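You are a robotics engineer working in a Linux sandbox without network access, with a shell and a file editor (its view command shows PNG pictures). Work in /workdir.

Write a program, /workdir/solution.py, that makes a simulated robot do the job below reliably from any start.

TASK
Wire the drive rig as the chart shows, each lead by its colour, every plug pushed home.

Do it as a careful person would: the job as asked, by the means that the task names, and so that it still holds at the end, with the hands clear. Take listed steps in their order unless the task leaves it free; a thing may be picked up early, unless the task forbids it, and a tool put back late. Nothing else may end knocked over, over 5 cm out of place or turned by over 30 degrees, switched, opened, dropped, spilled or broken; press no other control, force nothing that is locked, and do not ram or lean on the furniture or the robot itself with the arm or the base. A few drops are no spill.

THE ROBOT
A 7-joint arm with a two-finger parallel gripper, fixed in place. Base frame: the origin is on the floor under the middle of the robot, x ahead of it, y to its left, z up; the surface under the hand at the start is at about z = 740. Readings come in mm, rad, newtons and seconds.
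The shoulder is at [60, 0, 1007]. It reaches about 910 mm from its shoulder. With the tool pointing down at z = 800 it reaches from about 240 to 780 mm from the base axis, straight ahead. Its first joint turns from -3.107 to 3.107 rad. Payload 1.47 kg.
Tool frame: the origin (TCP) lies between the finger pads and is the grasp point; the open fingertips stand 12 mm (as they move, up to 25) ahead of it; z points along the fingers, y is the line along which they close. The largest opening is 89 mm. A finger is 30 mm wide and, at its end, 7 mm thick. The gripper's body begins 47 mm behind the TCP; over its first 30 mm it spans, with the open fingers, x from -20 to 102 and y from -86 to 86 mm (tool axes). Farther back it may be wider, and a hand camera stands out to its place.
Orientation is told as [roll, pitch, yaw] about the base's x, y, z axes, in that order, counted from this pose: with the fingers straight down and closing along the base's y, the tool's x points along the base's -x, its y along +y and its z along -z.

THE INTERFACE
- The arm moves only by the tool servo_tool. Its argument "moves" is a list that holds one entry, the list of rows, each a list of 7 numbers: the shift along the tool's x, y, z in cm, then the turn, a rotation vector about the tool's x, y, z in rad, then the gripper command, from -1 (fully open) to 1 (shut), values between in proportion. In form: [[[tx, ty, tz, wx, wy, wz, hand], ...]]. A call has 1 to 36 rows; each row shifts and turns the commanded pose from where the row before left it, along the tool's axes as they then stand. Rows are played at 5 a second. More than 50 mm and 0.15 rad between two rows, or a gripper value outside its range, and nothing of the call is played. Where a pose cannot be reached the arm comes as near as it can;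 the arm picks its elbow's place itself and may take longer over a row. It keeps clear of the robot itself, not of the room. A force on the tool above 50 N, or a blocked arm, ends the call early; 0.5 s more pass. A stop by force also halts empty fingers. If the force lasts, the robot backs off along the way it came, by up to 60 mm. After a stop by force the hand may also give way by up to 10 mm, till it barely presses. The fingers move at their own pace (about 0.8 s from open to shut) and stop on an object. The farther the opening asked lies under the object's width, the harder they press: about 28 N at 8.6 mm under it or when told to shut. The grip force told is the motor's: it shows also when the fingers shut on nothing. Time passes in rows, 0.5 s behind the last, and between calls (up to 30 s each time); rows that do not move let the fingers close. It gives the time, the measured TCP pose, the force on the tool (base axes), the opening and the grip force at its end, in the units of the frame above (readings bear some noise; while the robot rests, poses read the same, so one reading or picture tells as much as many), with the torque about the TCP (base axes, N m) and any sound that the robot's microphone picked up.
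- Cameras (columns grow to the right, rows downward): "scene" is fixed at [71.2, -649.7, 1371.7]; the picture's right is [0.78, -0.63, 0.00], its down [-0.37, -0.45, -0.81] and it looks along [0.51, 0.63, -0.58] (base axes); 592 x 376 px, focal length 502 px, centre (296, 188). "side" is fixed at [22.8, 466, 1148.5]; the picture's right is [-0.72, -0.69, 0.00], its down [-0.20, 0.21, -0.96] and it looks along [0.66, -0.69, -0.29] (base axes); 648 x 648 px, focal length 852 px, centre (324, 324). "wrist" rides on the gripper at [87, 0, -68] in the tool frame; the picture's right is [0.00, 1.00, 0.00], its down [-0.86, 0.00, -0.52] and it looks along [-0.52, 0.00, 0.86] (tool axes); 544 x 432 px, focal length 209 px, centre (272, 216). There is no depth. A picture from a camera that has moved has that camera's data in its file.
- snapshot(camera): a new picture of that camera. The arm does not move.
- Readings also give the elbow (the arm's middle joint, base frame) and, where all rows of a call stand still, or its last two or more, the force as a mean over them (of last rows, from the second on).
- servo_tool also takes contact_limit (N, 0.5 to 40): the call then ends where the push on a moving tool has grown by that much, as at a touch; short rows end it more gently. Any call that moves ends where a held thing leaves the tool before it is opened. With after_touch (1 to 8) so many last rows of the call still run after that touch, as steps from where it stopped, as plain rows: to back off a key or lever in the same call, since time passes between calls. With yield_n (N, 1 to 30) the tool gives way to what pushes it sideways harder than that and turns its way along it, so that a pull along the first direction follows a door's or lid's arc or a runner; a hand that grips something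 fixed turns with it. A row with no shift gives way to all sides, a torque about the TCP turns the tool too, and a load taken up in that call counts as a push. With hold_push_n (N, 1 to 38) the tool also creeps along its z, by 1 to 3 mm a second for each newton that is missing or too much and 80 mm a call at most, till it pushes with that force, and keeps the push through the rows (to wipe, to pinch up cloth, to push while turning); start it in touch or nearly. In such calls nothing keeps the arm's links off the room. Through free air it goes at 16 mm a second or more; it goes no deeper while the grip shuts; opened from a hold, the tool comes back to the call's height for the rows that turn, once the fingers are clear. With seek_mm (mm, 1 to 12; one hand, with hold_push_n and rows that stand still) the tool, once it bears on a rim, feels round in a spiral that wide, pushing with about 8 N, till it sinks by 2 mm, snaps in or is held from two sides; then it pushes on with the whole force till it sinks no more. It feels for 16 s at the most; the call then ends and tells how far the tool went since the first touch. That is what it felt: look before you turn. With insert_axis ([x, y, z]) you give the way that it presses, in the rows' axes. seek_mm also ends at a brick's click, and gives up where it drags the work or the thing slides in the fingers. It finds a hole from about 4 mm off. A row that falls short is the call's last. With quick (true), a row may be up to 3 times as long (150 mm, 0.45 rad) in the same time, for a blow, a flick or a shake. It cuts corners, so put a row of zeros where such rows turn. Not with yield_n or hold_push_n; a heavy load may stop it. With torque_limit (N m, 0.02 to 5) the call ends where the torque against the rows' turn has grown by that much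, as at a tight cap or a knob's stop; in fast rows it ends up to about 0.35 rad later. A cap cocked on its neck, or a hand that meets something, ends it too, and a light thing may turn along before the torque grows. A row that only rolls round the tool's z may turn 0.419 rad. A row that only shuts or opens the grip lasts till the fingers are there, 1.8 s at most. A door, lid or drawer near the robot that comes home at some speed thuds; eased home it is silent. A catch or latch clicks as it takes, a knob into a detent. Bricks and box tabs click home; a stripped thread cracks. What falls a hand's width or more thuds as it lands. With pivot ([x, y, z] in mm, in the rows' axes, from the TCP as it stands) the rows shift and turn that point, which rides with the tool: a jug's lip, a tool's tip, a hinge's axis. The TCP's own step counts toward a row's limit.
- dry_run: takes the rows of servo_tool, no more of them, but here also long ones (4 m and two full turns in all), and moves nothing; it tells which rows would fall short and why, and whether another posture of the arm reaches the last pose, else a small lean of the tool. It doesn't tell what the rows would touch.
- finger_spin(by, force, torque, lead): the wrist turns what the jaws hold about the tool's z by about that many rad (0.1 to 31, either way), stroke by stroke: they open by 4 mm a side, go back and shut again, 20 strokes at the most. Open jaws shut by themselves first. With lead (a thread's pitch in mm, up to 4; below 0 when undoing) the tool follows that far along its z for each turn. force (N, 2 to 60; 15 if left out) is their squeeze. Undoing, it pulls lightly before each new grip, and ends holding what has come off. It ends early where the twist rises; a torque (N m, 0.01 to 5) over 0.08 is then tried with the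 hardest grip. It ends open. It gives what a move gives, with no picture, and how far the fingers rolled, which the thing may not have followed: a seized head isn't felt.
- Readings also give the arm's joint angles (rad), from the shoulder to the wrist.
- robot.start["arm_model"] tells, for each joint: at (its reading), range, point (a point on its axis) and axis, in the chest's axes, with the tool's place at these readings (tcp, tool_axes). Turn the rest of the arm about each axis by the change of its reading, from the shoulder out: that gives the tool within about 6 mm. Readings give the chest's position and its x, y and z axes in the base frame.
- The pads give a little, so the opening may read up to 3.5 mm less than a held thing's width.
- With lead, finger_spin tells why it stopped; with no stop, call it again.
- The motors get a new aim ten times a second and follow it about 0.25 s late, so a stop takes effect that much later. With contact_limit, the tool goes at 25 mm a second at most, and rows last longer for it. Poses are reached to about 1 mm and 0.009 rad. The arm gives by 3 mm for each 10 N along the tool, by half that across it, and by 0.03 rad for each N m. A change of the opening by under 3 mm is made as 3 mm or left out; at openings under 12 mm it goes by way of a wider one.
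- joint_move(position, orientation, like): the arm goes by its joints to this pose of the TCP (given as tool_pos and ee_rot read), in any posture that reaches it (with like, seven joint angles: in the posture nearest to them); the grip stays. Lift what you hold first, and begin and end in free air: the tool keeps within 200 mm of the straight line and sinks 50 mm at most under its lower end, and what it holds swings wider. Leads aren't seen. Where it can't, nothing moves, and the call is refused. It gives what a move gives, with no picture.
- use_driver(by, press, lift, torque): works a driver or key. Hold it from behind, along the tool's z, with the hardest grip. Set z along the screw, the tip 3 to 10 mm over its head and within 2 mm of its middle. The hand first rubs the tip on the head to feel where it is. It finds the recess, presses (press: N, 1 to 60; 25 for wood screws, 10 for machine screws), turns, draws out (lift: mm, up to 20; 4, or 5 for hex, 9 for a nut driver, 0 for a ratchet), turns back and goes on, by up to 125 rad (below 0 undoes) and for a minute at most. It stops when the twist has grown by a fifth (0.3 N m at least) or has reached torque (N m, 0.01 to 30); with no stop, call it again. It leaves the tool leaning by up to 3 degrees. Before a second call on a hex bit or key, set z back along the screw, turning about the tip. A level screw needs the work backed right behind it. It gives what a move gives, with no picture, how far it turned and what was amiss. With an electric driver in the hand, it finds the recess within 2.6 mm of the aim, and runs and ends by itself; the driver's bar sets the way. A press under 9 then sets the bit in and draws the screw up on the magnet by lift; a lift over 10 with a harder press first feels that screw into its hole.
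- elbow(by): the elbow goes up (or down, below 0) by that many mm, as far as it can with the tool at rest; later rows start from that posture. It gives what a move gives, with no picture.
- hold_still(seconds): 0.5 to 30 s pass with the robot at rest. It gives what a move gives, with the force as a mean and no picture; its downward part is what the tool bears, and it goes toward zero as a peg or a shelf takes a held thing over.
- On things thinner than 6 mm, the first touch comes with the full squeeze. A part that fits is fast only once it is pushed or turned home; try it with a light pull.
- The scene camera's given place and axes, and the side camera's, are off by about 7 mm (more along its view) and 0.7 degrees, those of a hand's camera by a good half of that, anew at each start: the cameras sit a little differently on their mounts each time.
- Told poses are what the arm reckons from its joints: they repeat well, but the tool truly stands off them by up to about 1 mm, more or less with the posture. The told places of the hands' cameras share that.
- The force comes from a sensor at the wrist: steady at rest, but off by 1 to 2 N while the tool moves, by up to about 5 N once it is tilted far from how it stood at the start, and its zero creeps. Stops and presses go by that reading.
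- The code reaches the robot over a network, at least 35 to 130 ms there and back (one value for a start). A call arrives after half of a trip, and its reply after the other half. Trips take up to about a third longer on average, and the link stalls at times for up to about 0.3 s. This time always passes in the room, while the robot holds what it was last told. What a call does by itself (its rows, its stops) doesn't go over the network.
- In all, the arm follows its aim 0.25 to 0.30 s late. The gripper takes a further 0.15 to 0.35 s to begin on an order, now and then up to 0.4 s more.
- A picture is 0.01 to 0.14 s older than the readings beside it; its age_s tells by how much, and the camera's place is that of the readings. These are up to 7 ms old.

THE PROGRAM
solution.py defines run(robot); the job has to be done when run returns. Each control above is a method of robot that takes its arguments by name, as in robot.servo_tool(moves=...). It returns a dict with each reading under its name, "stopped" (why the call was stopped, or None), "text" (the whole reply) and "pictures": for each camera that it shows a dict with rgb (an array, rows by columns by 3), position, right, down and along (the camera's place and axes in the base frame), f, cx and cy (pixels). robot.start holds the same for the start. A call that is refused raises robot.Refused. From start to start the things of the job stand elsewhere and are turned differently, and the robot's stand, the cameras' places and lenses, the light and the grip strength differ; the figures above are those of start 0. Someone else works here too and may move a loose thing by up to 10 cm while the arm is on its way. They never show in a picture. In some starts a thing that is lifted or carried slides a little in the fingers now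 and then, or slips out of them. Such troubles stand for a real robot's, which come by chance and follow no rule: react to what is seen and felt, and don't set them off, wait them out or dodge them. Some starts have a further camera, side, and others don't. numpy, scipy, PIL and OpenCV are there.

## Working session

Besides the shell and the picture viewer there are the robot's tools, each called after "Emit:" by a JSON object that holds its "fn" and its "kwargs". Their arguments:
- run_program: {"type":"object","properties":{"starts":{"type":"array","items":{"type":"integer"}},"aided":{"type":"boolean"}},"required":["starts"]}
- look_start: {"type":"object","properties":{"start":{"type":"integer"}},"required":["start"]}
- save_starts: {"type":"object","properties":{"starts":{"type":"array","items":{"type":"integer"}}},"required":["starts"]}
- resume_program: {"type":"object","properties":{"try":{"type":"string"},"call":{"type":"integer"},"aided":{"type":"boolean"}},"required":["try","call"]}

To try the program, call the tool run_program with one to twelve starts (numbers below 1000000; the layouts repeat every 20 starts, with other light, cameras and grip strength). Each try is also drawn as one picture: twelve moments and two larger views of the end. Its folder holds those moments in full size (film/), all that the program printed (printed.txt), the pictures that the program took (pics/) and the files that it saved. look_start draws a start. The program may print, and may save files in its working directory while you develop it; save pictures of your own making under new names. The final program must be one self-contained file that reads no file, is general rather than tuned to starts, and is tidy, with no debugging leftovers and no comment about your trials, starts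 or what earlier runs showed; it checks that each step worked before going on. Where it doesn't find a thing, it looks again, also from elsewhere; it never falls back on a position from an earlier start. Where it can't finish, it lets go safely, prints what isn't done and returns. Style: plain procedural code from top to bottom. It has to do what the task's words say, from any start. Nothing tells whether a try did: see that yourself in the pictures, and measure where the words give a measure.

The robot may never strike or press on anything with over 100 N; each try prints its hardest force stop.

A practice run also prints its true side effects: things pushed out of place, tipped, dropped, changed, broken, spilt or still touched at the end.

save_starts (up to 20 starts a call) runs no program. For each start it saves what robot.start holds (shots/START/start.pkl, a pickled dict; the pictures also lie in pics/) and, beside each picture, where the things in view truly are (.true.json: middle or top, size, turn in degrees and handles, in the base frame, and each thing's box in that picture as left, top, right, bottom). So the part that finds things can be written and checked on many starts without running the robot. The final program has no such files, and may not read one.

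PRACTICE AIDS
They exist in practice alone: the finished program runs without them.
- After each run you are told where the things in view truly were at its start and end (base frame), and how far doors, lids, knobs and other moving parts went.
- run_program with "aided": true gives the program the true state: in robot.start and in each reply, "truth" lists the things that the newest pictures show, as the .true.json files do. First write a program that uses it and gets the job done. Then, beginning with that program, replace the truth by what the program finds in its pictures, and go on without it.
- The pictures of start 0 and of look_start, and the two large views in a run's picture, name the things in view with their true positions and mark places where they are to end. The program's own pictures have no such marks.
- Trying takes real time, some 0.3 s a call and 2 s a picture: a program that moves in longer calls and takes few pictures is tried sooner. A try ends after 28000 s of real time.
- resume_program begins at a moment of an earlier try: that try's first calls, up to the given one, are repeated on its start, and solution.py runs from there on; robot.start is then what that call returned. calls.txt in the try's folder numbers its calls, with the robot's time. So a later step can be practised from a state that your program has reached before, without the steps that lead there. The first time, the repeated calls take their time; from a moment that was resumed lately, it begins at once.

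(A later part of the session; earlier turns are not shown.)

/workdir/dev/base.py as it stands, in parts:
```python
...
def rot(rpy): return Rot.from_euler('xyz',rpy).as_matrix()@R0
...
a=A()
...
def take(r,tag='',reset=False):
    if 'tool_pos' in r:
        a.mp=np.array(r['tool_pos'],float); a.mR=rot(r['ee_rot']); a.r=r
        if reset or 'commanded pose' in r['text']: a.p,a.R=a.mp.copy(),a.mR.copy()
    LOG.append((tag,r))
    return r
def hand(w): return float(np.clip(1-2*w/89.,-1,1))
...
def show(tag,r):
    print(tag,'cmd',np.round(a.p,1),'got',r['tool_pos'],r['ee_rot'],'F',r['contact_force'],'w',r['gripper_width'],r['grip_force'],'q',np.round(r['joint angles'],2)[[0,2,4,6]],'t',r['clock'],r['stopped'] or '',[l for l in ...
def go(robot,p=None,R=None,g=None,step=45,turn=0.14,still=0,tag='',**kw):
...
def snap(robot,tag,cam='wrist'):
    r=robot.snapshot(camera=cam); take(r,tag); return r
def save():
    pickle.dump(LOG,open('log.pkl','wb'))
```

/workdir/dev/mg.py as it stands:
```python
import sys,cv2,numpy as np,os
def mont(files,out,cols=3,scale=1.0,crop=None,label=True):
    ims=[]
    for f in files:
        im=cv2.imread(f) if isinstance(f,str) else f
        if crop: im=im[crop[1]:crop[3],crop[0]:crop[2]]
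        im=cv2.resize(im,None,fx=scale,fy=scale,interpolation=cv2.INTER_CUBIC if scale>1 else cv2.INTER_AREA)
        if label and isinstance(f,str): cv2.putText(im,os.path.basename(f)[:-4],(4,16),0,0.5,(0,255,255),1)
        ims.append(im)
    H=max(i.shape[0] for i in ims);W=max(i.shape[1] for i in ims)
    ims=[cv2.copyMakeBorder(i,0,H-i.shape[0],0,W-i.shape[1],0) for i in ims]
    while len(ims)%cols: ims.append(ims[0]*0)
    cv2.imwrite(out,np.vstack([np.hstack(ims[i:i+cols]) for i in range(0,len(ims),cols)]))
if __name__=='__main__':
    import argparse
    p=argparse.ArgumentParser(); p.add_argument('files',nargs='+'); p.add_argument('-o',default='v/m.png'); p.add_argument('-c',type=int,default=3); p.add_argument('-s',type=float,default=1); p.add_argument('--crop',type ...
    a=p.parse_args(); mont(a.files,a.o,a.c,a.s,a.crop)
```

```bash
cd /workdir; cat runs/004*/printed.txt | cut -c1-260 | head -18;  python3 dev/mg.py $(ls runs/004_start0/pics/*.png | tail -n +4) -c 5 -s 0.7
```

```text
 cmd [ 464.4 -110.2  876. ] got [464.5, -110.4, 876.0] [-0.002, 0.003, -0.674] F [0.1, -0.3, 0.2] w 29.7 0.1 q [-1.82  1.48  0.64  3.06] t 1.8  
 cmd [ 464.4 -110.2  826. ] got [464.7, -110.4, 843.5] [0.0, -0.002, -1.107] F [0.4, 0.0, -0.1] w 29.7 0.1 q [-2.07  1.28  1.5   3.06] t 3.3  
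 cmd [ 464.4 -110.2  781. ] got [464.4, -110.0, 827.6] [0.002, 0.002, -1.107] F [0.0, -0.1, -0.3] w 29.7 0.1 q [-2.08  1.29  1.57  3.06] t 4.1  
 cmd [ 464.4 -110.2  766. ] got [463.8, -108.5, 811.0] [-0.005, 0.004, -1.087] F [0.3, -0.1, -0.3] w 29.7 0.1 q [-2.02  1.4   1.51  3.06] t 5.8  
shut cmd [ 464.4 -110.2  766. ] got [463.9, -108.6, 811.0] [-0.005, 0.004, -1.087] F [0.3, 0.2, -0.2] w 0.0 22.8 q [-2.02  1.4   1.51  3.06] t 7.8  
lift cmd [ 464.4 -110.2  816. ] got [464.6, -110.1, 862.7] [0.003, 0.0, -1.104] F [-0.1, 0.0, -0.3] w 0.0 22.6 q [-2.07  1.26  1.43  3.06] t 9.2  
 cmd [470. -20. 830.] got [448.0, -21.7, 876.7] [0.004, -0.004, -0.462] F [0.3, 0.1, -0.3] w 0.0 23.4 q [-1.8   1.2   1.38  2.59] t 10.9  
   truth [([466.0, -117.0, 747.0], -167.0, 90, [740.0, 754.0]), ([512.0, -106.0, 747.0], -167.0, 90, [740.0, 754.0])]
 cmd [500.  135.3 815. ] got [439.5, 137.0, 862.6] [-0.002, -0.002, 0.239] F [0.0, 0.1, -0.1] w 0.0 22.7 q [-1.44  1.23  1.44  2.3 ] t 13.1  
   truth [([466.0, -117.0, 747.0], -167.0, 90, [740.0, 754.0]), ([512.0, -106.0, 747.0], -167.0, 90, [740.0, 754.0])]
 cmd [524.  135.3 799.5] got [463.8, 142.7, 846.8] [0.0, -0.002, 0.238] F [-0.1, 0.1, -0.2] w 0.0 22.6 q [-1.48  1.28  1.49  2.33] t 14.8  
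   truth [([466.0, -117.0, 747.0], -167.0, 90, [740.0, 754.0]), ([512.0, -106.0, 747.0], -167.0, 90, [740.0, 754.0])]
push cmd [528.  135.3 799.5] got [467.3, 143.4, 846.8] [0.0, -0.002, 0.238] F [0.2, 0.2, -0.1] w 0.0 22.3 q [-1.5   1.28  1.5   2.33] t 16.2  
push cmd [529.5 135.3 799.5] got [469.1, 143.7, 846.9] [0.0, -0.002, 0.238] F [0.2, 0.1, -0.6] w 0.0 22.9 q [-1.5   1.28  1.5   2.33] t 17.4  
push cmd [531.  135.3 799.5] got [470.5, 143.8, 846.7] [0.0, -0.002, 0.238] F [0.2, -0.1, -0.2] w 0.0 22.5 q [-1.51  1.28  1.5   2.34] t 18.7  
push cmd [532.5 135.3 799.5] got [471.8, 144.0, 846.8] [0.0, -0.002, 0.238] F [0.1, 0.2, -0.3] w 0.0 22.5 q [-1.51  1.28  1.5   2.34] t 19.9  
push cmd [534.  135.3 799.5] got [473.9, 145.2, 846.9] [0.0, -0.002, 0.238] F [-0.1, 0.2, -0.2] w 0.0 23.0 q [-1.52  1.28  1.5   2.34] t 21.2  
push cmd [535.5 135.3 799.5] got [475.2, 145.2, 846.9] [0.0, -0.002, 0.238] F [0.2, 0.1, -0.1] w 0.0 22.7 q [-1.52  1.28  1.5   2.34] t 22.4  
```

View /workdir/v/m.png

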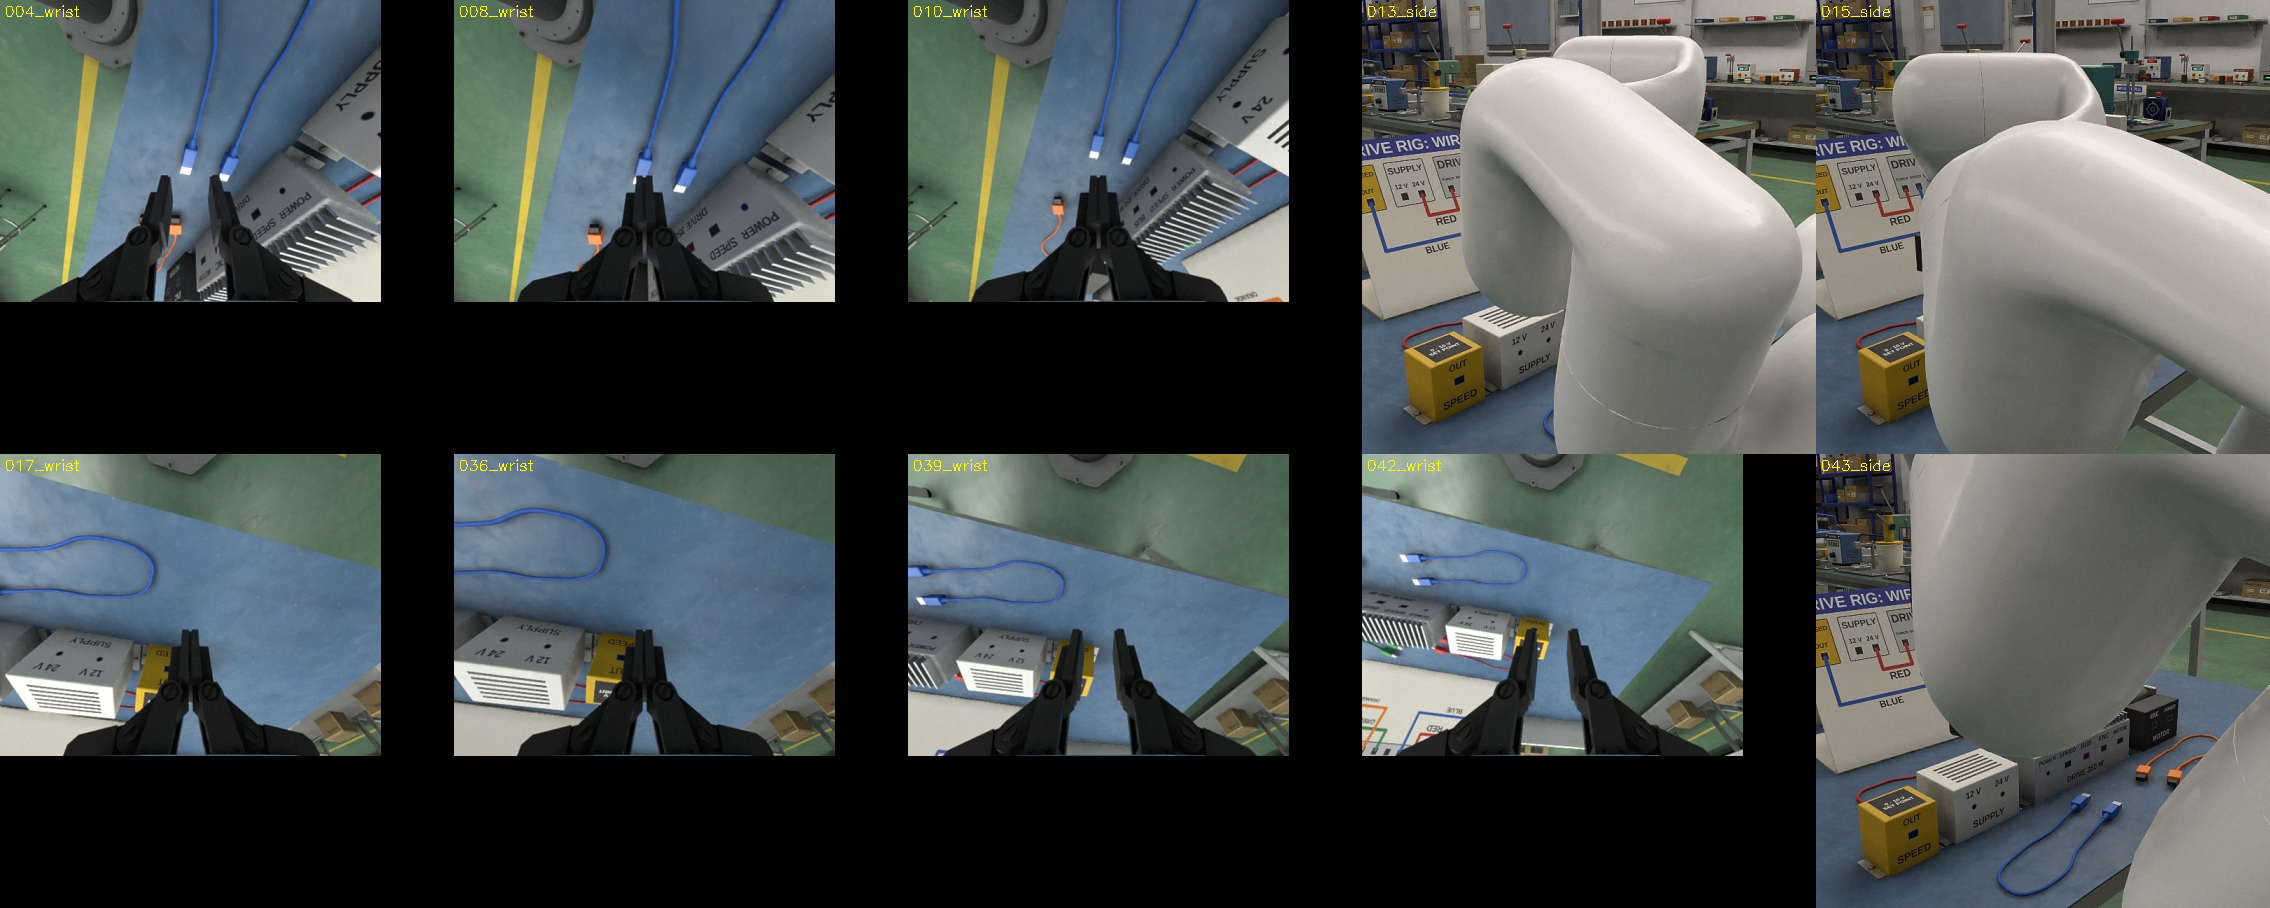

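```bash
cd /workdir; cat > dev/e1.py <<'E'
def tr(r,col):
    print('   truth',[(t['centre'],t['yaw'],t['tilt'],t['foot_top_z']) for t in r['truth'] if t['name']==col+' plug'])
def turn(robot,p,yaw,**k):
    n=int(np.ceil(abs(yaw-a.yaw)/1.5)) or 1
    p0=a.p.copy();y0=a.yaw
    for i in range(1,n+1): go(robot,p0+(np.array(p)-p0)*i/n,rot([0,0,y0+(yaw-y0)*i/n]),**k)
    a.yaw=yaw
def pick(robot,c,yaw,front):
    d=np.array([np.cos(yaw),np.sin(yaw),0]); p=np.array([*c,766.])+d*(front-17.5)
    turn(robot,p+[0,0,110],yaw+np.pi,g=hand(30))
    go(robot,p+[0,0,15],still=1); snap(robot,'pre')
    go(robot,p,step=4,contact_limit=5)
    go(robot,g=1,still=2,tag='shut'); snap(robot,'held')
    go(robot,p+[0,0,50],step=20,tag='lift'); snap(robot,'lift')
def run(robot):
    take(robot.start,'start',True); a.g=-1; a.yaw=0
    pick(robot,(466,-117),np.radians(-77),10.5)
    turn(robot,[470,-20,830],2.5,step=25); tr(snap(robot,'m','scene'),'blue')
    turn(robot,[490,135.3,815],np.pi,step=25); tr(snap(robot,'m','scene'),'blue'); snap(robot,'held')
    go(robot,[524,135.3,799.5],step=10,still=2); tr(snap(robot,'front'),'blue')
    for x in np.arange(528,552,1.5):
        r=go(robot,[x,135.3,799.5],still=2,tag='push')
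        if abs(r['contact_force'][0])>28: break
    tr(snap(robot,'in','scene'),'blue')
    go(robot,a.mp,still=2)
    go(robot,g=hand(24),still=2)
    go(robot,a.p+[0,0,80],step=20); tr(snap(robot,'up'),'blue'); tr(snap(robot,'m','side'),'blue')
    save()
E
cat dev/base.py dev/e1.py > solution.py
```

```text
(no output)
```

Emit:
{"fn": "run_program", "kwargs": {"starts": [0], "aided": true}}

```text
start 0: the program ran to its end; ended at 42 s after 38 calls; force stops 0; side effects: none; picture: runs/005_start0/film.png
truly, at the start (base frame, mm): blue rig lead middle [461.0, 9.0, 743.0]; blue plug middle [466.0, -117.0, 747.0], turned -167.0 degrees; blue plug middle [512.0, -106.0, 747.0], turned -167.0 degrees; red rig lead middle [733.0, 15.0, 743.0]; red plug middle [724.0, -108.0, 747.0], turned 165.0 degrees; green rig lead middle [710.0, -355.0, 743.0]; green plug middle [728.0, -227.0, 747.0], turned -34.0 degrees; green plug middle [768.0, -254.0, 747.0], turned -34.0 degrees; orange rig lead middle [504.0, -376.0, 743.0]; orange plug middle [460.0, -266.0, 747.0], turned 23.0 degrees; orange plug middle [505.0, -247.0, 747.0], turned 23.0 degrees
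truly, at the end (base frame, mm): blue rig lead middle [470.0, 59.0, 754.0]; blue plug middle [549.0, 135.0, 782.0], turned -90.0 degrees; blue plug middle [508.0, -97.0, 747.0], turned -164.0 degrees; red rig lead middle [733.0, 15.0, 743.0]; red plug middle [724.0, -108.0, 747.0], turned 165.0 degrees; green rig lead middle [710.0, -355.0, 743.0]; green plug middle [728.0, -227.0, 747.0], turned -34.0 degrees; green plug middle [768.0, -254.0, 747.0], turned -34.0 degrees; orange rig lead middle [504.0, -376.0, 743.0]; orange plug middle [460.0, -266.0, 747.0], turned 23.0 degrees; orange plug middle [505.0, -247.0, 747.0], turned 23.0 degrees
32.3, 135.1, 800.4] [0.0, 0.0, -3.138] F [-4.6, -1.1, 3.5] w 15.1 28.0 q [-0.26  0.56 -0.31  0.5 ] t 23.1  
push cmd [535.5 135.3 799.5] got [532.8, 135.1, 800.5] [0.002, -0.003, -3.138] F [-5.7, -1.3, 2.6] w 15.1 28.0 q [-0.26  0.56 -0.31  0.49] t 24.4  
push cmd [537.  135.3 799.5] got [535.2, 135.2, 800.4] [0.002, 0.0, -3.138] F [-5.3, -1.6, 4.2] w 15.1 28.9 q [-0.26  0.55 -0.31  0.5 ] t 25.6  
push cmd [538.5 135.3 799.5] got [535.5, 135.2, 800.4] [0.002, -0.002, -3.138] F [-6.9, -1.8, 4.9] w 14.9 27.9 q [-0.26  0.55 -0.31  0.5 ] t 26.9  
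push cmd [540.  135.3 799.5] got [536.1, 135.0, 800.4] [0.002, -0.003, -3.138] F [-9.6, -2.1, 5.8] w 14.9 28.0 q [-0.26  0.55 -0.31  0.5 ] t 28.1  
push cmd [541.5 135.3 799.5] got [536.6, 135.0, 800.4] [0.002, -0.005, -3.136] F [-11.6, -1.7, 6.8] w 14.9 27.3 q [-0.26  0.55 -0.31  0.49] t 29.4  
push cmd [543.  135.3 799.5] got [537.3, 135.2, 800.4] [0.004, -0.007, -3.138] F [-14.4, -3.3, 7.9] w 14.9 27.8 q [-0.26  0.55 -0.31  0.5 ] t 30.6  
push cmd [544.5 135.3 799.5] got [541.0, 135.2, 800.4] [0.002, -0.005, -3.138] F [-8.7, -2.4, 4.9] w 14.9 28.1 q [-0.26  0.55 -0.32  0.5 ] t 31.9  
push cmd [546.  135.3 799.5] got [541.6, 135.2, 800.4] [0.002, -0.005, -3.138] F [-11.0, -2.8, 7.0] w 14.9 28.0 q [-0.25  0.55 -0.32  0.5 ] t 33.1  
push cmd [547.5 135.3 799.5] got [541.6, 135.2, 800.5] [0.003, -0.007, -3.138] F [-14.2, -3.0, 8.4] w 14.9 27.6 q [-0.25  0.55 -0.32  0.5 ] t 34.4  
push cmd [549.  135.3 799.5] got [541.7, 135.3, 800.5] [0.005, -0.009, -3.138] F [-17.0, -4.0, 9.9] w 15.1 27.8 q [-0.25  0.54 -0.32  0.5 ] t 35.6  
push cmd [550.5 135.3 799.5] got [541.7, 135.3, 800.5] [0.005, -0.011, -3.138] F [-18.5, -3.2, 10.3] w 15.1 28.0 q [-0.25  0.54 -0.32  0.49] t 36.9  
   truth [([549.0, 135.0, 782.0], -90.0, 90, [775.0, 789.0]), ([508.0, -97.0, 747.0], -164.0, 90, [740.0, 754.0])]
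 cmd [541.7 135.3 800.5] got [541.5, 135.1, 800.3] [0.0, 0.0, -3.138] F [-0.6, -0.3, -0.6] w 15.1 27.9 q [-0.26  0.55 -0.32  0.49] t 38.2  
 cmd [541.7 135.3 800.5] got [541.5, 135.1, 800.3] [0.0, 0.0, -3.138] F [0.2, -0.3, -0.1] w 24.0 0.0 q [-0.26  0.55 -0.32  0.49] t 39.9  
 cmd [541.7 135.3 880.5] got [540.6, 135.2, 880.6] [0.0, 0.0, -3.138] F [0.6, 0.2, -0.4] w 24.0 0.1 q [-0.3   0.6  -0.17  0.39] t 41.3  
   truth [([549.0, 135.0, 782.0], -90.0, 90, [775.0, 789.0]), ([508.0, -97.0, 747.0], -164.0, 90, [740.0, 754.0])]
   truth [([549.0, 135.0, 782.0], -90.0, 90, [775.0, 789.0]), ([508.0, -97.0, 747.0], -164.0, 90, [740.0, 754.0])]
```

```bash
cd /workdir; cat runs/005*/printed.txt | cut -c1-200 | head -20;  python3 dev/mg.py $(ls runs/005_start0/pics/*.png | tail -n +4) -c 4 -s 0.8
```

```text
 cmd [ 453.8 -121.6  957.9] got [454.2, -121.6, 958.0] [0.004, 0.003, 0.904] F [0.1, -0.1, 0.3] w 29.7 0.1 q [-0.65  0.34  0.07  1.88] t 2.1  
 cmd [ 464.4 -110.2  876. ] got [465.3, -109.9, 876.0] [0.005, -0.002, 1.798] F [0.1, 0.4, -0.1] w 29.7 0.1 q [-0.57  0.3   0.01  1.07] t 4.1  
 cmd [ 464.4 -110.2  781. ] got [464.1, -109.6, 780.8] [0.002, 0.002, 1.796] F [0.5, 0.2, -0.2] w 29.7 0.1 q [-0.55  0.27 -0.1   1.16] t 5.5  
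 cmd [ 464.4 -110.2  766. ] got [465.0, -109.7, 765.6] [0.0, 0.002, 1.796] F [-0.2, 0.2, -0.1] w 29.7 0.0 q [-0.53  0.26 -0.13  1.18] t 7.1  
shut cmd [ 464.4 -110.2  766. ] got [464.9, -109.6, 765.5] [0.0, 0.002, 1.796] F [-0.2, 0.1, 0.1] w 15.1 27.9 q [-0.53  0.26 -0.13  1.18] t 8.9  
lift cmd [ 464.4 -110.2  816. ] got [465.0, -109.4, 816.2] [0.0, 0.002, 1.796] F [-0.2, 0.3, -0.4] w 15.1 28.3 q [-0.55  0.28 -0.05  1.12] t 10.3  
 cmd [470. -20. 830.] got [469.7, -20.4, 830.0] [0.0, -0.002, 2.501] F [0.1, -0.2, -0.5] w 14.9 28.3 q [-0.45  0.39 -0.02  0.61] t 12.6  
   truth [([475.0, -25.0, 812.0], -127.0, 90, [804.0, 819.0]), ([512.0, -106.0, 747.0], -167.0, 90, [740.0, 754.0])]
 cmd [490.  135.3 815. ] got [489.6, 135.4, 815.4] [0.0, 0.0, 3.138] F [0.4, -0.1, -0.3] w 15.1 28.0 q [-0.32  0.62 -0.21  0.46] t 14.7  
   truth [([497.0, 135.0, 797.0], -90.0, 90, [790.0, 804.0]), ([512.0, -105.0, 747.0], -160.0, 90, [740.0, 754.0])]
 cmd [524.  135.3 799.5] got [523.4, 135.1, 799.9] [0.0, 0.002, -3.136] F [0.1, 0.0, -0.2] w 15.1 28.4 q [-0.27  0.56 -0.3   0.49] t 16.8  
   truth [([531.0, 135.0, 781.0], -90.0, 90, [774.0, 788.0]), ([510.0, -102.0, 747.0], -161.0, 90, [740.0, 754.0])]
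push cmd [528.  135.3 799.5] got [527.9, 135.6, 799.7] [0.0, 0.0, -3.136] F [0.3, -0.2, -0.2] w 15.1 27.9 q [-0.27  0.56 -0.31  0.5 ] t 18.1  
push cmd [529.5 135.3 799.5] got [529.1, 135.7, 799.6] [0.0, 0.0, -3.136] F [0.2, 0.1, -0.6] w 15.1 27.9 q [-0.27  0.56 -0.31  0.5 ] t 19.4  
push cmd [531.  135.3 799.5] got [530.3, 135.2, 800.5] [0.0, 0.002, -3.138] F [-1.9, -1.1, 1.8] w 15.1 28.0 q [-0.27  0.56 -0.31  0.5 ] t 20.6  
push cmd [532.5 135.3 799.5] got [531.3, 135.2, 800.2] [0.0, 0.002, -3.138] F [-3.4, -1.3, 3.0] w 15.1 27.9 q [-0.26  0.56 -0.31  0.5 ] t 21.9  
push cmd [534.  135.3 799.5] got [532.3, 135.1, 800.4] [0.0, 0.0, -3.138] F [-4.6, -1.1, 3.5] w 15.1 28.0 q [-0.26  0.56 -0.31  0.5 ] t 23.1  
push cmd [535.5 135.3 799.5] got [532.8, 135.1, 800.5] [0.002, -0.003, -3.138] F [-5.7, -1.3, 2.6] w 15.1 28.0 q [-0.26  0.56 -0.31  0.49] t 24.4  
push cmd [537.  135.3 799.5] got [535.2, 135.2, 800.4] [0.002, 0.0, -3.138] F [-5.3, -1.6, 4.2] w 15.1 28.9 q [-0.26  0.55 -0.31  0.5 ] t 25.6  
push cmd [538.5 135.3 799.5] got [535.5, 135.2, 800.4] [0.002, -0.002, -3.138] F [-6.9, -1.8, 4.9] w 14.9 27.9 q [-0.26  0.55 -0.31  0.5 ] t 26.9  
```

View /workdir/v/m.png

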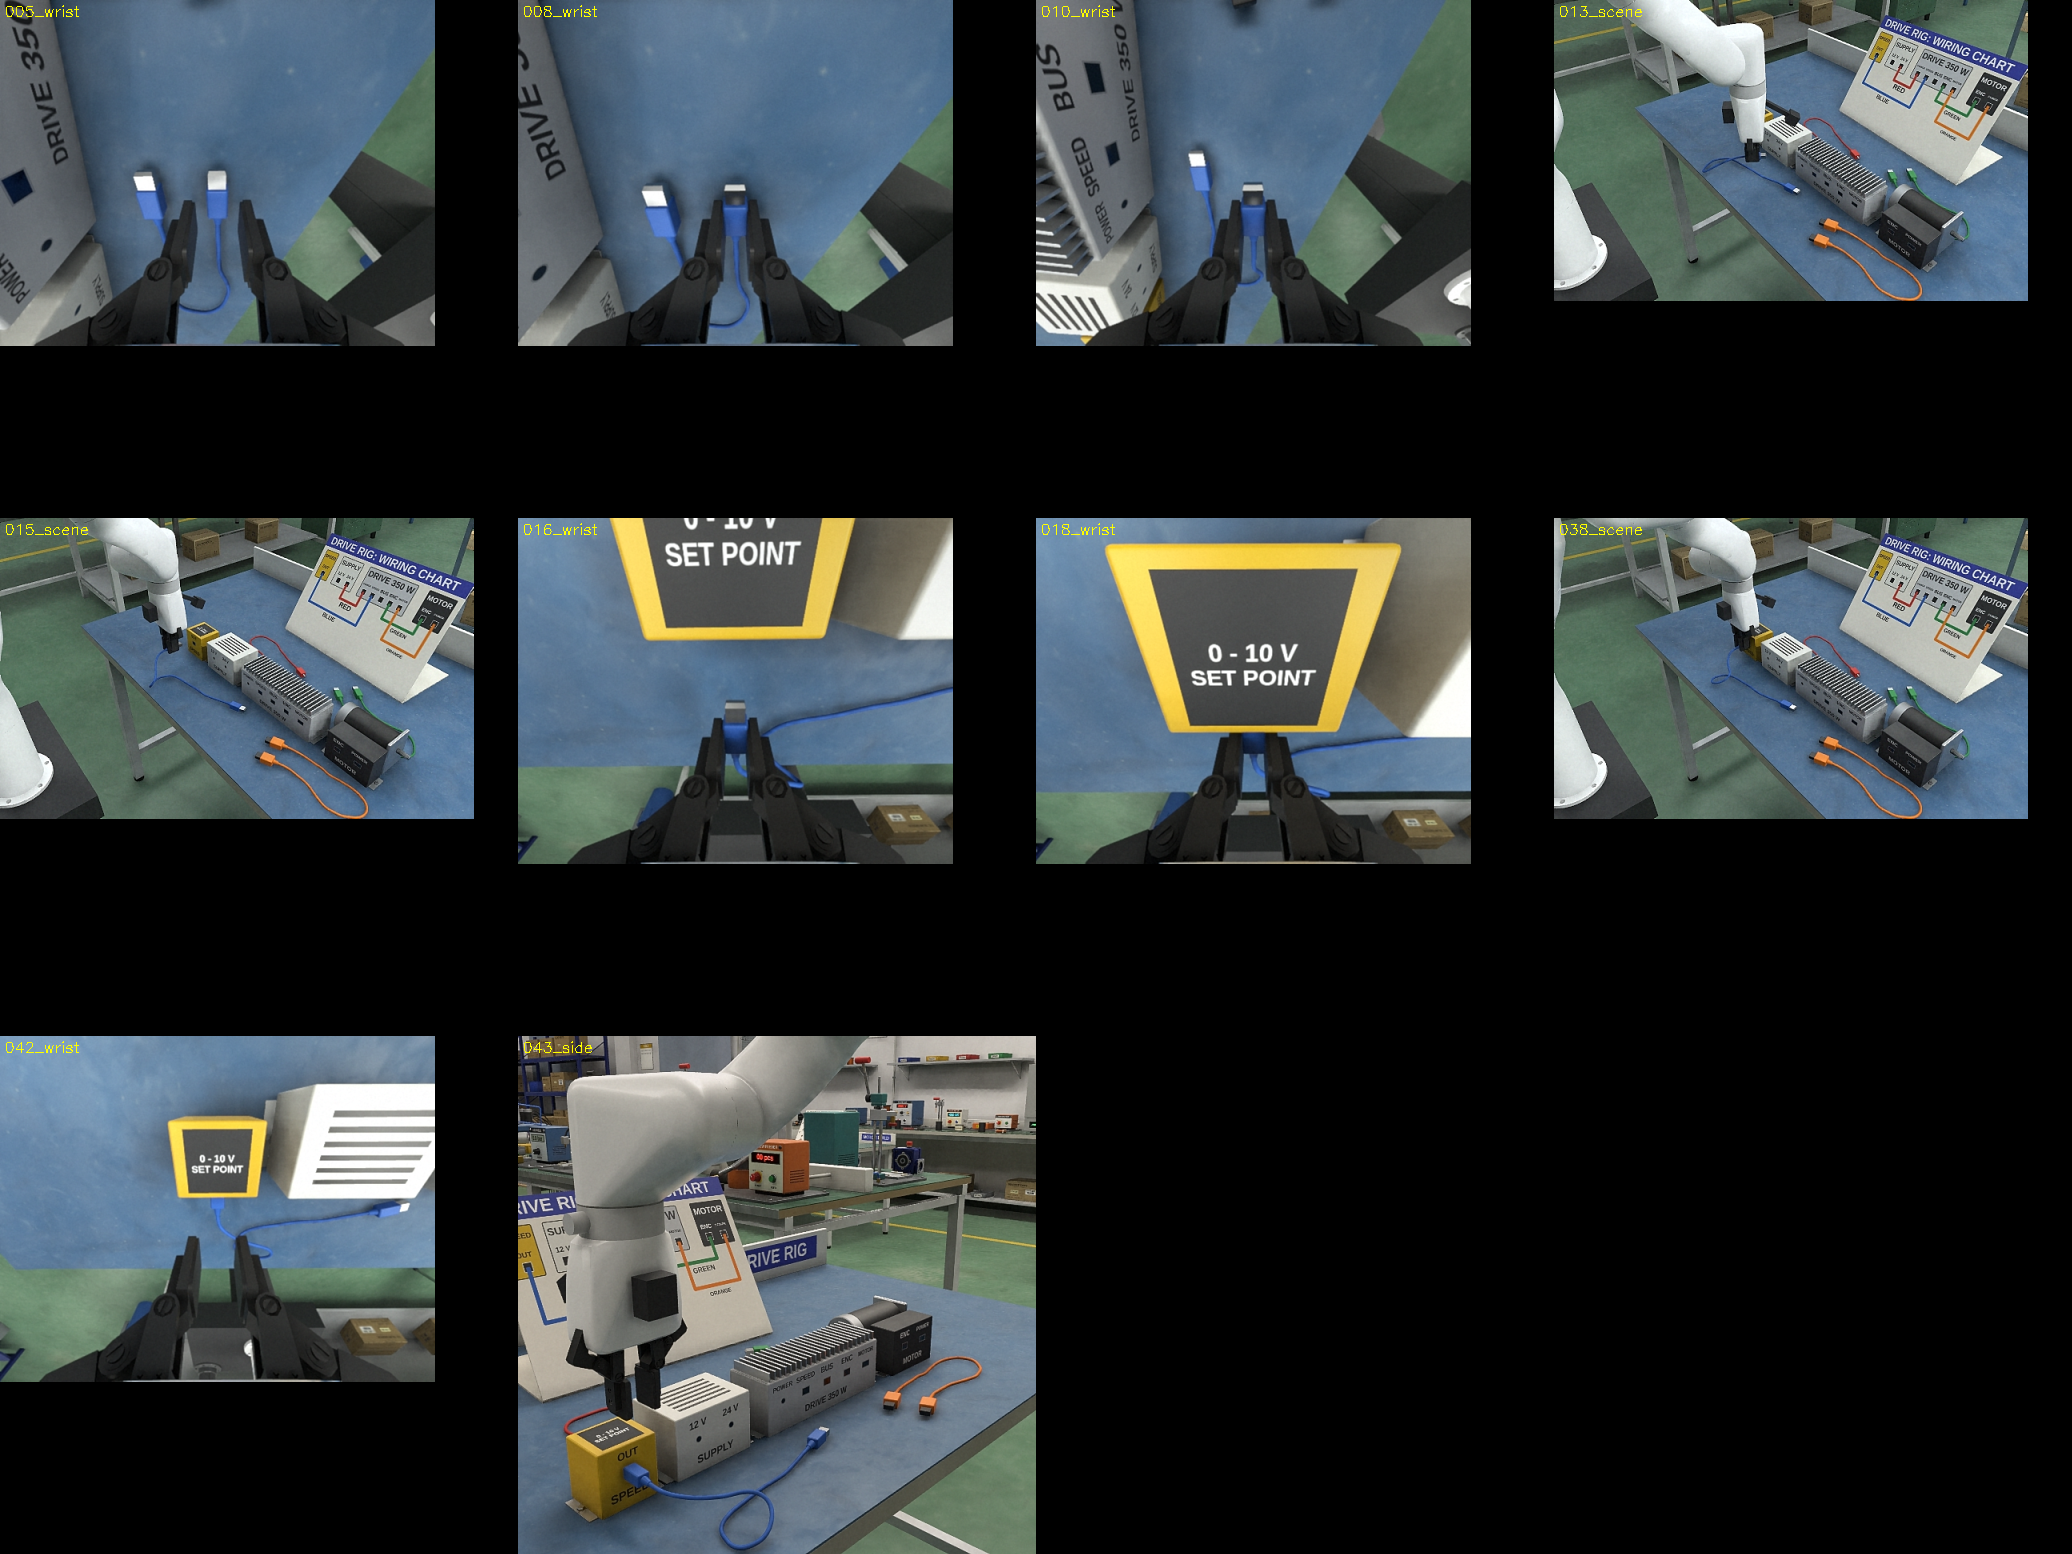

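```bash
cd /workdir; cat > dev/e1.py <<'E'
def tr(r,col):
    T=[t for t in r['truth'] if t['name']==col+' plug']
    print('   truth',[(t['centre'],t['yaw'],t['tilt'],t['foot_top_z']) for t in T]); return T
def turn(robot,p,yaw,**k):
    n=int(np.ceil(abs(yaw-a.yaw)/1.5)) or 1
    p0=a.p.copy();y0=a.yaw
    for i in range(1,n+1): go(robot,p0+(np.array(p)-p0)*i/n,rot([0,0,y0+(yaw-y0)*i/n]),**k)
    a.yaw=yaw
def pick(robot,c,yaw,front,roll=0,w=26):
    d=np.array([np.cos(yaw),np.sin(yaw),0]); tip=np.array([*c,741.+(w/2+7)*abs(np.sin(roll))])+d*(front-17.5)
    R=rot([0,0,yaw+np.pi])@Rot.from_rotvec([roll,0,0]).as_matrix()
    p=tip-R[:,2]*25
    turn(robot,p+[0,0,110],yaw+np.pi,g=hand(w))
    go(robot,p-R[:,2]*90,R); print('zaxis',R[:,2])
    go(robot,p-R[:,2]*40,step=10,contact_limit=6,still=1); snap(robot,'pre')
    go(robot,p,step=4,contact_limit=5)
    go(robot,g=1,still=2,tag='shut'); snap(robot,'held')
    go(robot,p-R[:,2]*100,step=20,tag='lift'); snap(robot,'lift')
    return 25-(747+7.5*abs(np.sin(roll))-tip[2])
def put(robot,col,y,dz,nose,off=(0,0)):
    turn(robot,[559.8-17.5-nose-12,y,865],np.pi,step=25); tr(snap(robot,'m','scene'),col)
    go(robot,[559.8-17.5-nose-3,y+off[0],782+dz+off[1]],step=15,still=1); tr(snap(robot,'m','scene'),col)
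    r=take(robot.servo_tool(moves=[[[0,0,0,0,0,0,1]]*3],hold_push_n=20,seek_mm=5,insert_axis=[1,0,0]),reset=True); show('seek',r)
    go(robot,a.p,still=2,tag='rest'); go(robot,g=hand(24),still=2)
    go(robot,a.p+[0,0,80],step=20); tr(snap(robot,'m','side'),col); return tr(snap(robot,'m','scene'),col)
def run(robot):
    take(robot.start,'start',True); a.g=-1; a.yaw=0
    dz=pick(robot,(678,-95),np.radians(-105),13,roll=-0.26)
    put(robot,'red',-91,dz,9,(1.5,0))
    dz=pick(robot,(728,-227),np.radians(56),10.5,roll=0)
    put(robot,'green',-217.5,dz,12,(2,-2))
    go(robot,[620,-150,950]); r=snap(robot,'o'); tr(r,'red'); tr(r,'green')
    save()
E
cat dev/base.py dev/e1.py > solution.py
```

```text
(no output)
```

Emit:
{"fn": "run_program", "kwargs": {"starts": [0], "aided": true}}

```text
start 0: the program ran to its end; ended at 64 s after 41 calls; force stops 0; side effects: none; picture: runs/006_start0/film.png
truly, at the start (base frame, mm): blue rig lead middle [461.0, 9.0, 743.0]; blue plug middle [466.0, -117.0, 747.0], turned -167.0 degrees; blue plug middle [512.0, -106.0, 747.0], turned -167.0 degrees; red rig lead middle [733.0, 15.0, 743.0]; red plug middle [724.0, -108.0, 747.0], turned 165.0 degrees; green rig lead middle [710.0, -355.0, 743.0]; green plug middle [728.0, -227.0, 747.0], turned -34.0 degrees; green plug middle [768.0, -254.0, 747.0], turned -34.0 degrees; orange rig lead middle [504.0, -376.0, 743.0]; orange plug middle [460.0, -266.0, 747.0], turned 23.0 degrees; orange plug middle [505.0, -247.0, 747.0], turned 23.0 degrees
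truly, at the end (base frame, mm): blue rig lead middle [461.0, 9.0, 743.0]; blue plug middle [466.0, -117.0, 747.0], turned -167.0 degrees; blue plug middle [512.0, -106.0, 747.0], turned -167.0 degrees; red rig lead middle [587.0, 19.0, 789.0]; red plug middle [546.0, -91.0, 783.0], turned -90.0 degrees; red plug middle [705.0, -45.0, 748.0], turned -160.0 degrees; green rig lead middle [599.0, -298.0, 798.0]; green plug middle [548.0, -217.0, 782.0], turned -90.0 degrees; green plug middle [760.0, -245.0, 753.0], turned -58.0 degrees; orange rig lead middle [504.0, -376.0, 743.0]; orange plug middle [460.0, -266.0, 747.0], turned 23.0 degrees; orange plug middle [505.0, -247.0, 747.0], turned 23.0 degrees; wiring chart middle [933.0, -136.0, 873.0], turned -94.0 degrees
.3 0.0 q [-0.6   0.65 -0.59 -1.11] t 36.5  
zaxis [ 0.  0. -1.]
 cmd [ 724.1 -232.8  806. ] got [725.1, -232.8, 807.0] [0.007, -0.005, -2.162] F [0.5, 0.3, -0.2] w 24.3 0.0 q [-0.61  0.63 -0.6  -1.1 ] t 39.3  
 cmd [ 724.1 -232.8  766. ] got [724.9, -232.4, 766.7] [0.007, -0.005, -2.162] F [0.4, 0.2, -0.3] w 24.3 0.0 q [-0.61  0.61 -0.61 -1.09] t 42.1  
shut cmd [ 724.1 -232.8  766. ] got [724.9, -232.7, 766.9] [0.007, -0.005, -2.162] F [-0.1, 0.1, 1.7] w 14.9 28.3 q [-0.61  0.61 -0.61 -1.09] t 44.7  
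lift cmd [ 724.1 -232.8  866. ] got [725.1, -232.4, 865.8] [0.004, 0.002, -2.163] F [0.4, 0.2, -0.4] w 14.9 28.0 q [-0.6   0.67 -0.59 -1.12] t 46.6  
 cmd [ 518.3 -217.5  865. ] got [518.6, -217.8, 864.5] [0.0, -0.005, -3.14] F [0.3, -0.1, -0.5] w 15.1 28.2 q [-1.1   0.7  -0.27 -0.25] t 49.4  
   truth [([525.0, -218.0, 845.0], -90.0, 90, [837.0, 852.0]), ([761.0, -246.0, 753.0], -60.0, 73, [736.0, 770.0])]
 cmd [ 527.3 -215.5  799. ] got [528.0, -215.3, 798.7] [0.007, 0.002, -3.138] F [0.3, 0.0, -0.1] w 15.1 27.6 q [-1.04  0.64 -0.43 -0.14] t 51.3  
   truth [([534.0, -215.0, 779.0], -90.0, 90, [771.0, 786.0]), ([761.0, -246.0, 753.0], -60.0, 73, [736.0, 770.0])]
seek cmd [ 543.7 -217.4  802.9] got [543.7, -217.4, 802.9] [-0.014, -0.059, -3.136] F [-1.3, 0.0, -0.1] w 15.1 28.0 q [-0.98  0.62 -0.42 -0.14] t 58.0 stopped in row 3: it sank and bears again, or is held from two sides; the commanded pose is now the measured one 
rest cmd [ 543.7 -217.4  802.9] got [543.7, -217.4, 802.9] [-0.014, -0.059, -3.136] F [-1.4, 0.3, -0.3] w 14.9 28.0 q [-0.98  0.62 -0.42 -0.14] t 59.2  
 cmd [ 543.7 -217.4  802.9] got [543.7, -217.4, 802.9] [-0.014, -0.059, -3.136] F [-0.2, 0.2, -0.2] w 24.0 0.0 q [-0.98  0.62 -0.42 -0.14] t 60.9  
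 cmd [ 543.7 -217.4  882.9] got [544.0, -217.4, 883.2] [-0.014, -0.058, -3.136] F [0.2, 0.2, -0.4] w 24.0 0.0 q [-1.01  0.67 -0.3  -0.22] t 62.4  
   truth [([548.0, -217.0, 782.0], -90.0, 89, [775.0, 790.0]), ([760.0, -245.0, 753.0], -58.0, 77, [737.0, 768.0])]
   truth [([548.0, -217.0, 782.0], -90.0, 89, [775.0, 790.0]), ([760.0, -245.0, 753.0], -58.0, 77, [737.0, 768.0])]
 cmd [ 620. -150.  950.] got [620.1, -149.2, 949.5] [-0.014, -0.059, -3.135] F [0.3, 0.3, -0.4] w 24.0 0.1 q [-0.77  0.68 -0.32 -0.06] t 64.0  
   truth [([546.0, -91.0, 783.0], -90.0, 88, [773.0, 792.0]), ([705.0, -45.0, 748.0], -160.0, 85, [739.0, 757.0])]
   truth [([548.0, -217.0, 782.0], -90.0, 89, [775.0, 790.0]), ([760.0, -245.0, 753.0], -58.0, 77, [737.0, 768.0])]
```

```bash
cd /workdir; cat runs/006*/printed.txt | cut -c1-400 | head -25;  python3 dev/mg.py $(ls runs/006_start0/pics/*.png | tail -n +4) -c 4 -s 0.8 --crop 0 0 600 480
```

```text
 cmd [685.4 -92.3 880.3] got [685.3, -91.7, 880.8] [0.0, 0.002, 1.309] F [0.2, 0.2, -0.3] w 25.7 0.1 q [-0.52  0.52 -0.36  1.89] t 2.9  
 cmd [707.7 -98.3 857.3] got [705.2, -97.5, 859.9] [0.234, -0.002, 1.309] F [0.1, -0.2, -0.6] w 25.7 0.1 q [-0.3   0.44 -0.35  1.78] t 4.1  
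zaxis [-0.24832074  0.06653734 -0.96638998]
 cmd [695.3 -95.  809. ] got [694.4, -94.4, 811.9] [0.234, 0.0, 1.309] F [0.2, -0.1, -0.2] w 25.7 0.0 q [-0.36  0.44 -0.34  1.82] t 6.9  
 cmd [685.4 -92.3 770.3] got [684.7, -91.8, 772.7] [0.234, 0.0, 1.309] F [0.1, 0.0, -0.2] w 25.7 0.0 q [-0.39  0.43 -0.35  1.84] t 9.7  
shut cmd [685.4 -92.3 770.3] got [684.7, -91.8, 773.0] [0.234, 0.0, 1.309] F [0.0, 0.0, 0.2] w 15.7 28.2 q [-0.39  0.43 -0.34  1.83] t 11.5  
lift cmd [710.2 -99.  866.9] got [706.7, -97.9, 870.5] [0.234, 0.0, 1.309] F [0.1, 0.2, -0.5] w 15.7 27.7 q [-0.22  0.38 -0.32  1.74] t 13.3  
 cmd [615.8 -95.  866. ] got [613.1, -93.8, 867.5] [-0.016, 0.021, 2.231] F [0.4, 0.0, -0.5] w 15.9 28.5 q [-0.68  0.58 -0.31  0.95] t 15.6  
 cmd [521.3 -91.  865. ] got [518.3, -89.7, 863.2] [0.003, 0.026, -3.141] F [0.5, 0.1, -0.3] w 15.9 27.5 q [-0.96  0.78 -0.16 -0.08] t 17.7  
   truth [([524.0, -89.0, 837.0], -90.0, 91, [828.0, 846.0]), ([705.0, -46.0, 749.0], -161.0, 81, [738.0, 759.0])]
 cmd [530.3 -89.5 804.2] got [529.2, -89.2, 803.4] [0.003, 0.026, 3.14] F [0.5, 0.5, 0.0] w 15.9 28.1 q [-0.9   0.72 -0.38  0.09] t 19.6  
   truth [([535.0, -88.0, 777.0], -90.0, 91, [768.0, 786.0]), ([705.0, -45.0, 749.0], -160.0, 82, [739.0, 759.0])]
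seek cmd [543.5 -92.3 809.7] got [543.5, -92.3, 809.7] [-0.016, -0.075, -3.138] F [-1.3, 0.0, -0.1] w 15.7 27.8 q [-0.84  0.69 -0.36  0.06] t 28.2 stopped in row 3: it sank and bears again, or is held from two sides; the commanded pose is now the measured one 
rest cmd [543.5 -92.3 809.7] got [543.5, -92.3, 809.7] [-0.016, -0.075, -3.136] F [-1.0, -0.1, 0.0] w 15.7 28.3 q [-0.84  0.69 -0.36  0.06] t 29.5  
 cmd [543.5 -92.3 809.7] got [543.5, -92.3, 809.7] [-0.016, -0.075, -3.136] F [0.0, 0.1, -0.3] w 24.3 0.1 q [-0.84  0.69 -0.36  0.06] t 31.1  
 cmd [543.5 -92.3 889.7] got [543.9, -91.8, 889.6] [-0.016, -0.073, -3.136] F [0.2, -0.1, 0.0] w 24.3 0.2 q [-0.88  0.75 -0.22 -0.03] t 32.6  
   truth [([546.0, -91.0, 783.0], -90.0, 88, [773.0, 792.0]), ([705.0, -45.0, 748.0], -160.0, 85, [739.0, 757.0])]
   truth [([546.0, -91.0, 783.0], -90.0, 88, [773.0, 792.0]), ([705.0, -45.0, 748.0], -160.0, 85, [739.0, 757.0])]
 cmd [ 724.1 -232.8  876. ] got [724.2, -231.4, 876.7] [0.005, -0.004, -2.161] F [0.2, 0.1, 0.1] w 24.3 0.1 q [-0.58  0.66 -0.58 -1.13] t 34.8  
 cmd [ 724.1 -232.8  856. ] got [724.9, -232.3, 857.1] [0.009, -0.005, -2.162] F [0.2, 0.1, -0.2] w 24.3 0.0 q [-0.6   0.65 -0.59 -1.11] t 36.5  
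zaxis [ 0.  0. -1.]
 cmd [ 724.1 -232.8  806. ] got [725.1, -232.8, 807.0] [0.007, -0.005, -2.162] F [0.5, 0.3, -0.2] w 24.3 0.0 q [-0.61  0.63 -0.6  -1.1 ] t 39.3  
 cmd [ 724.1 -232.8  766. ] got [724.9, -232.4, 766.7] [0.007, -0.005, -2.162] F [0.4, 0.2, -0.3] w 24.3 0.0 q [-0.61  0.61 -0.61 -1.09] t 42.1  
shut cmd [ 724.1 -232.8  766. ] got [724.9, -232.7, 766.9] [0.007, -0.005, -2.162] F [-0.1, 0.1, 1.7] w 14.9 28.3 q [-0.61  0.61 -0.61 -1.09] t 44.7  
lift cmd [ 724.1 -232.8  866. ] got [725.1, -232.4, 865.8] [0.004, 0.002, -2.163] F [0.4, 0.2, -0.4] w 14.9 28.0 q [-0.6   0.67 -0.59 -1.12] t 46.6  
```

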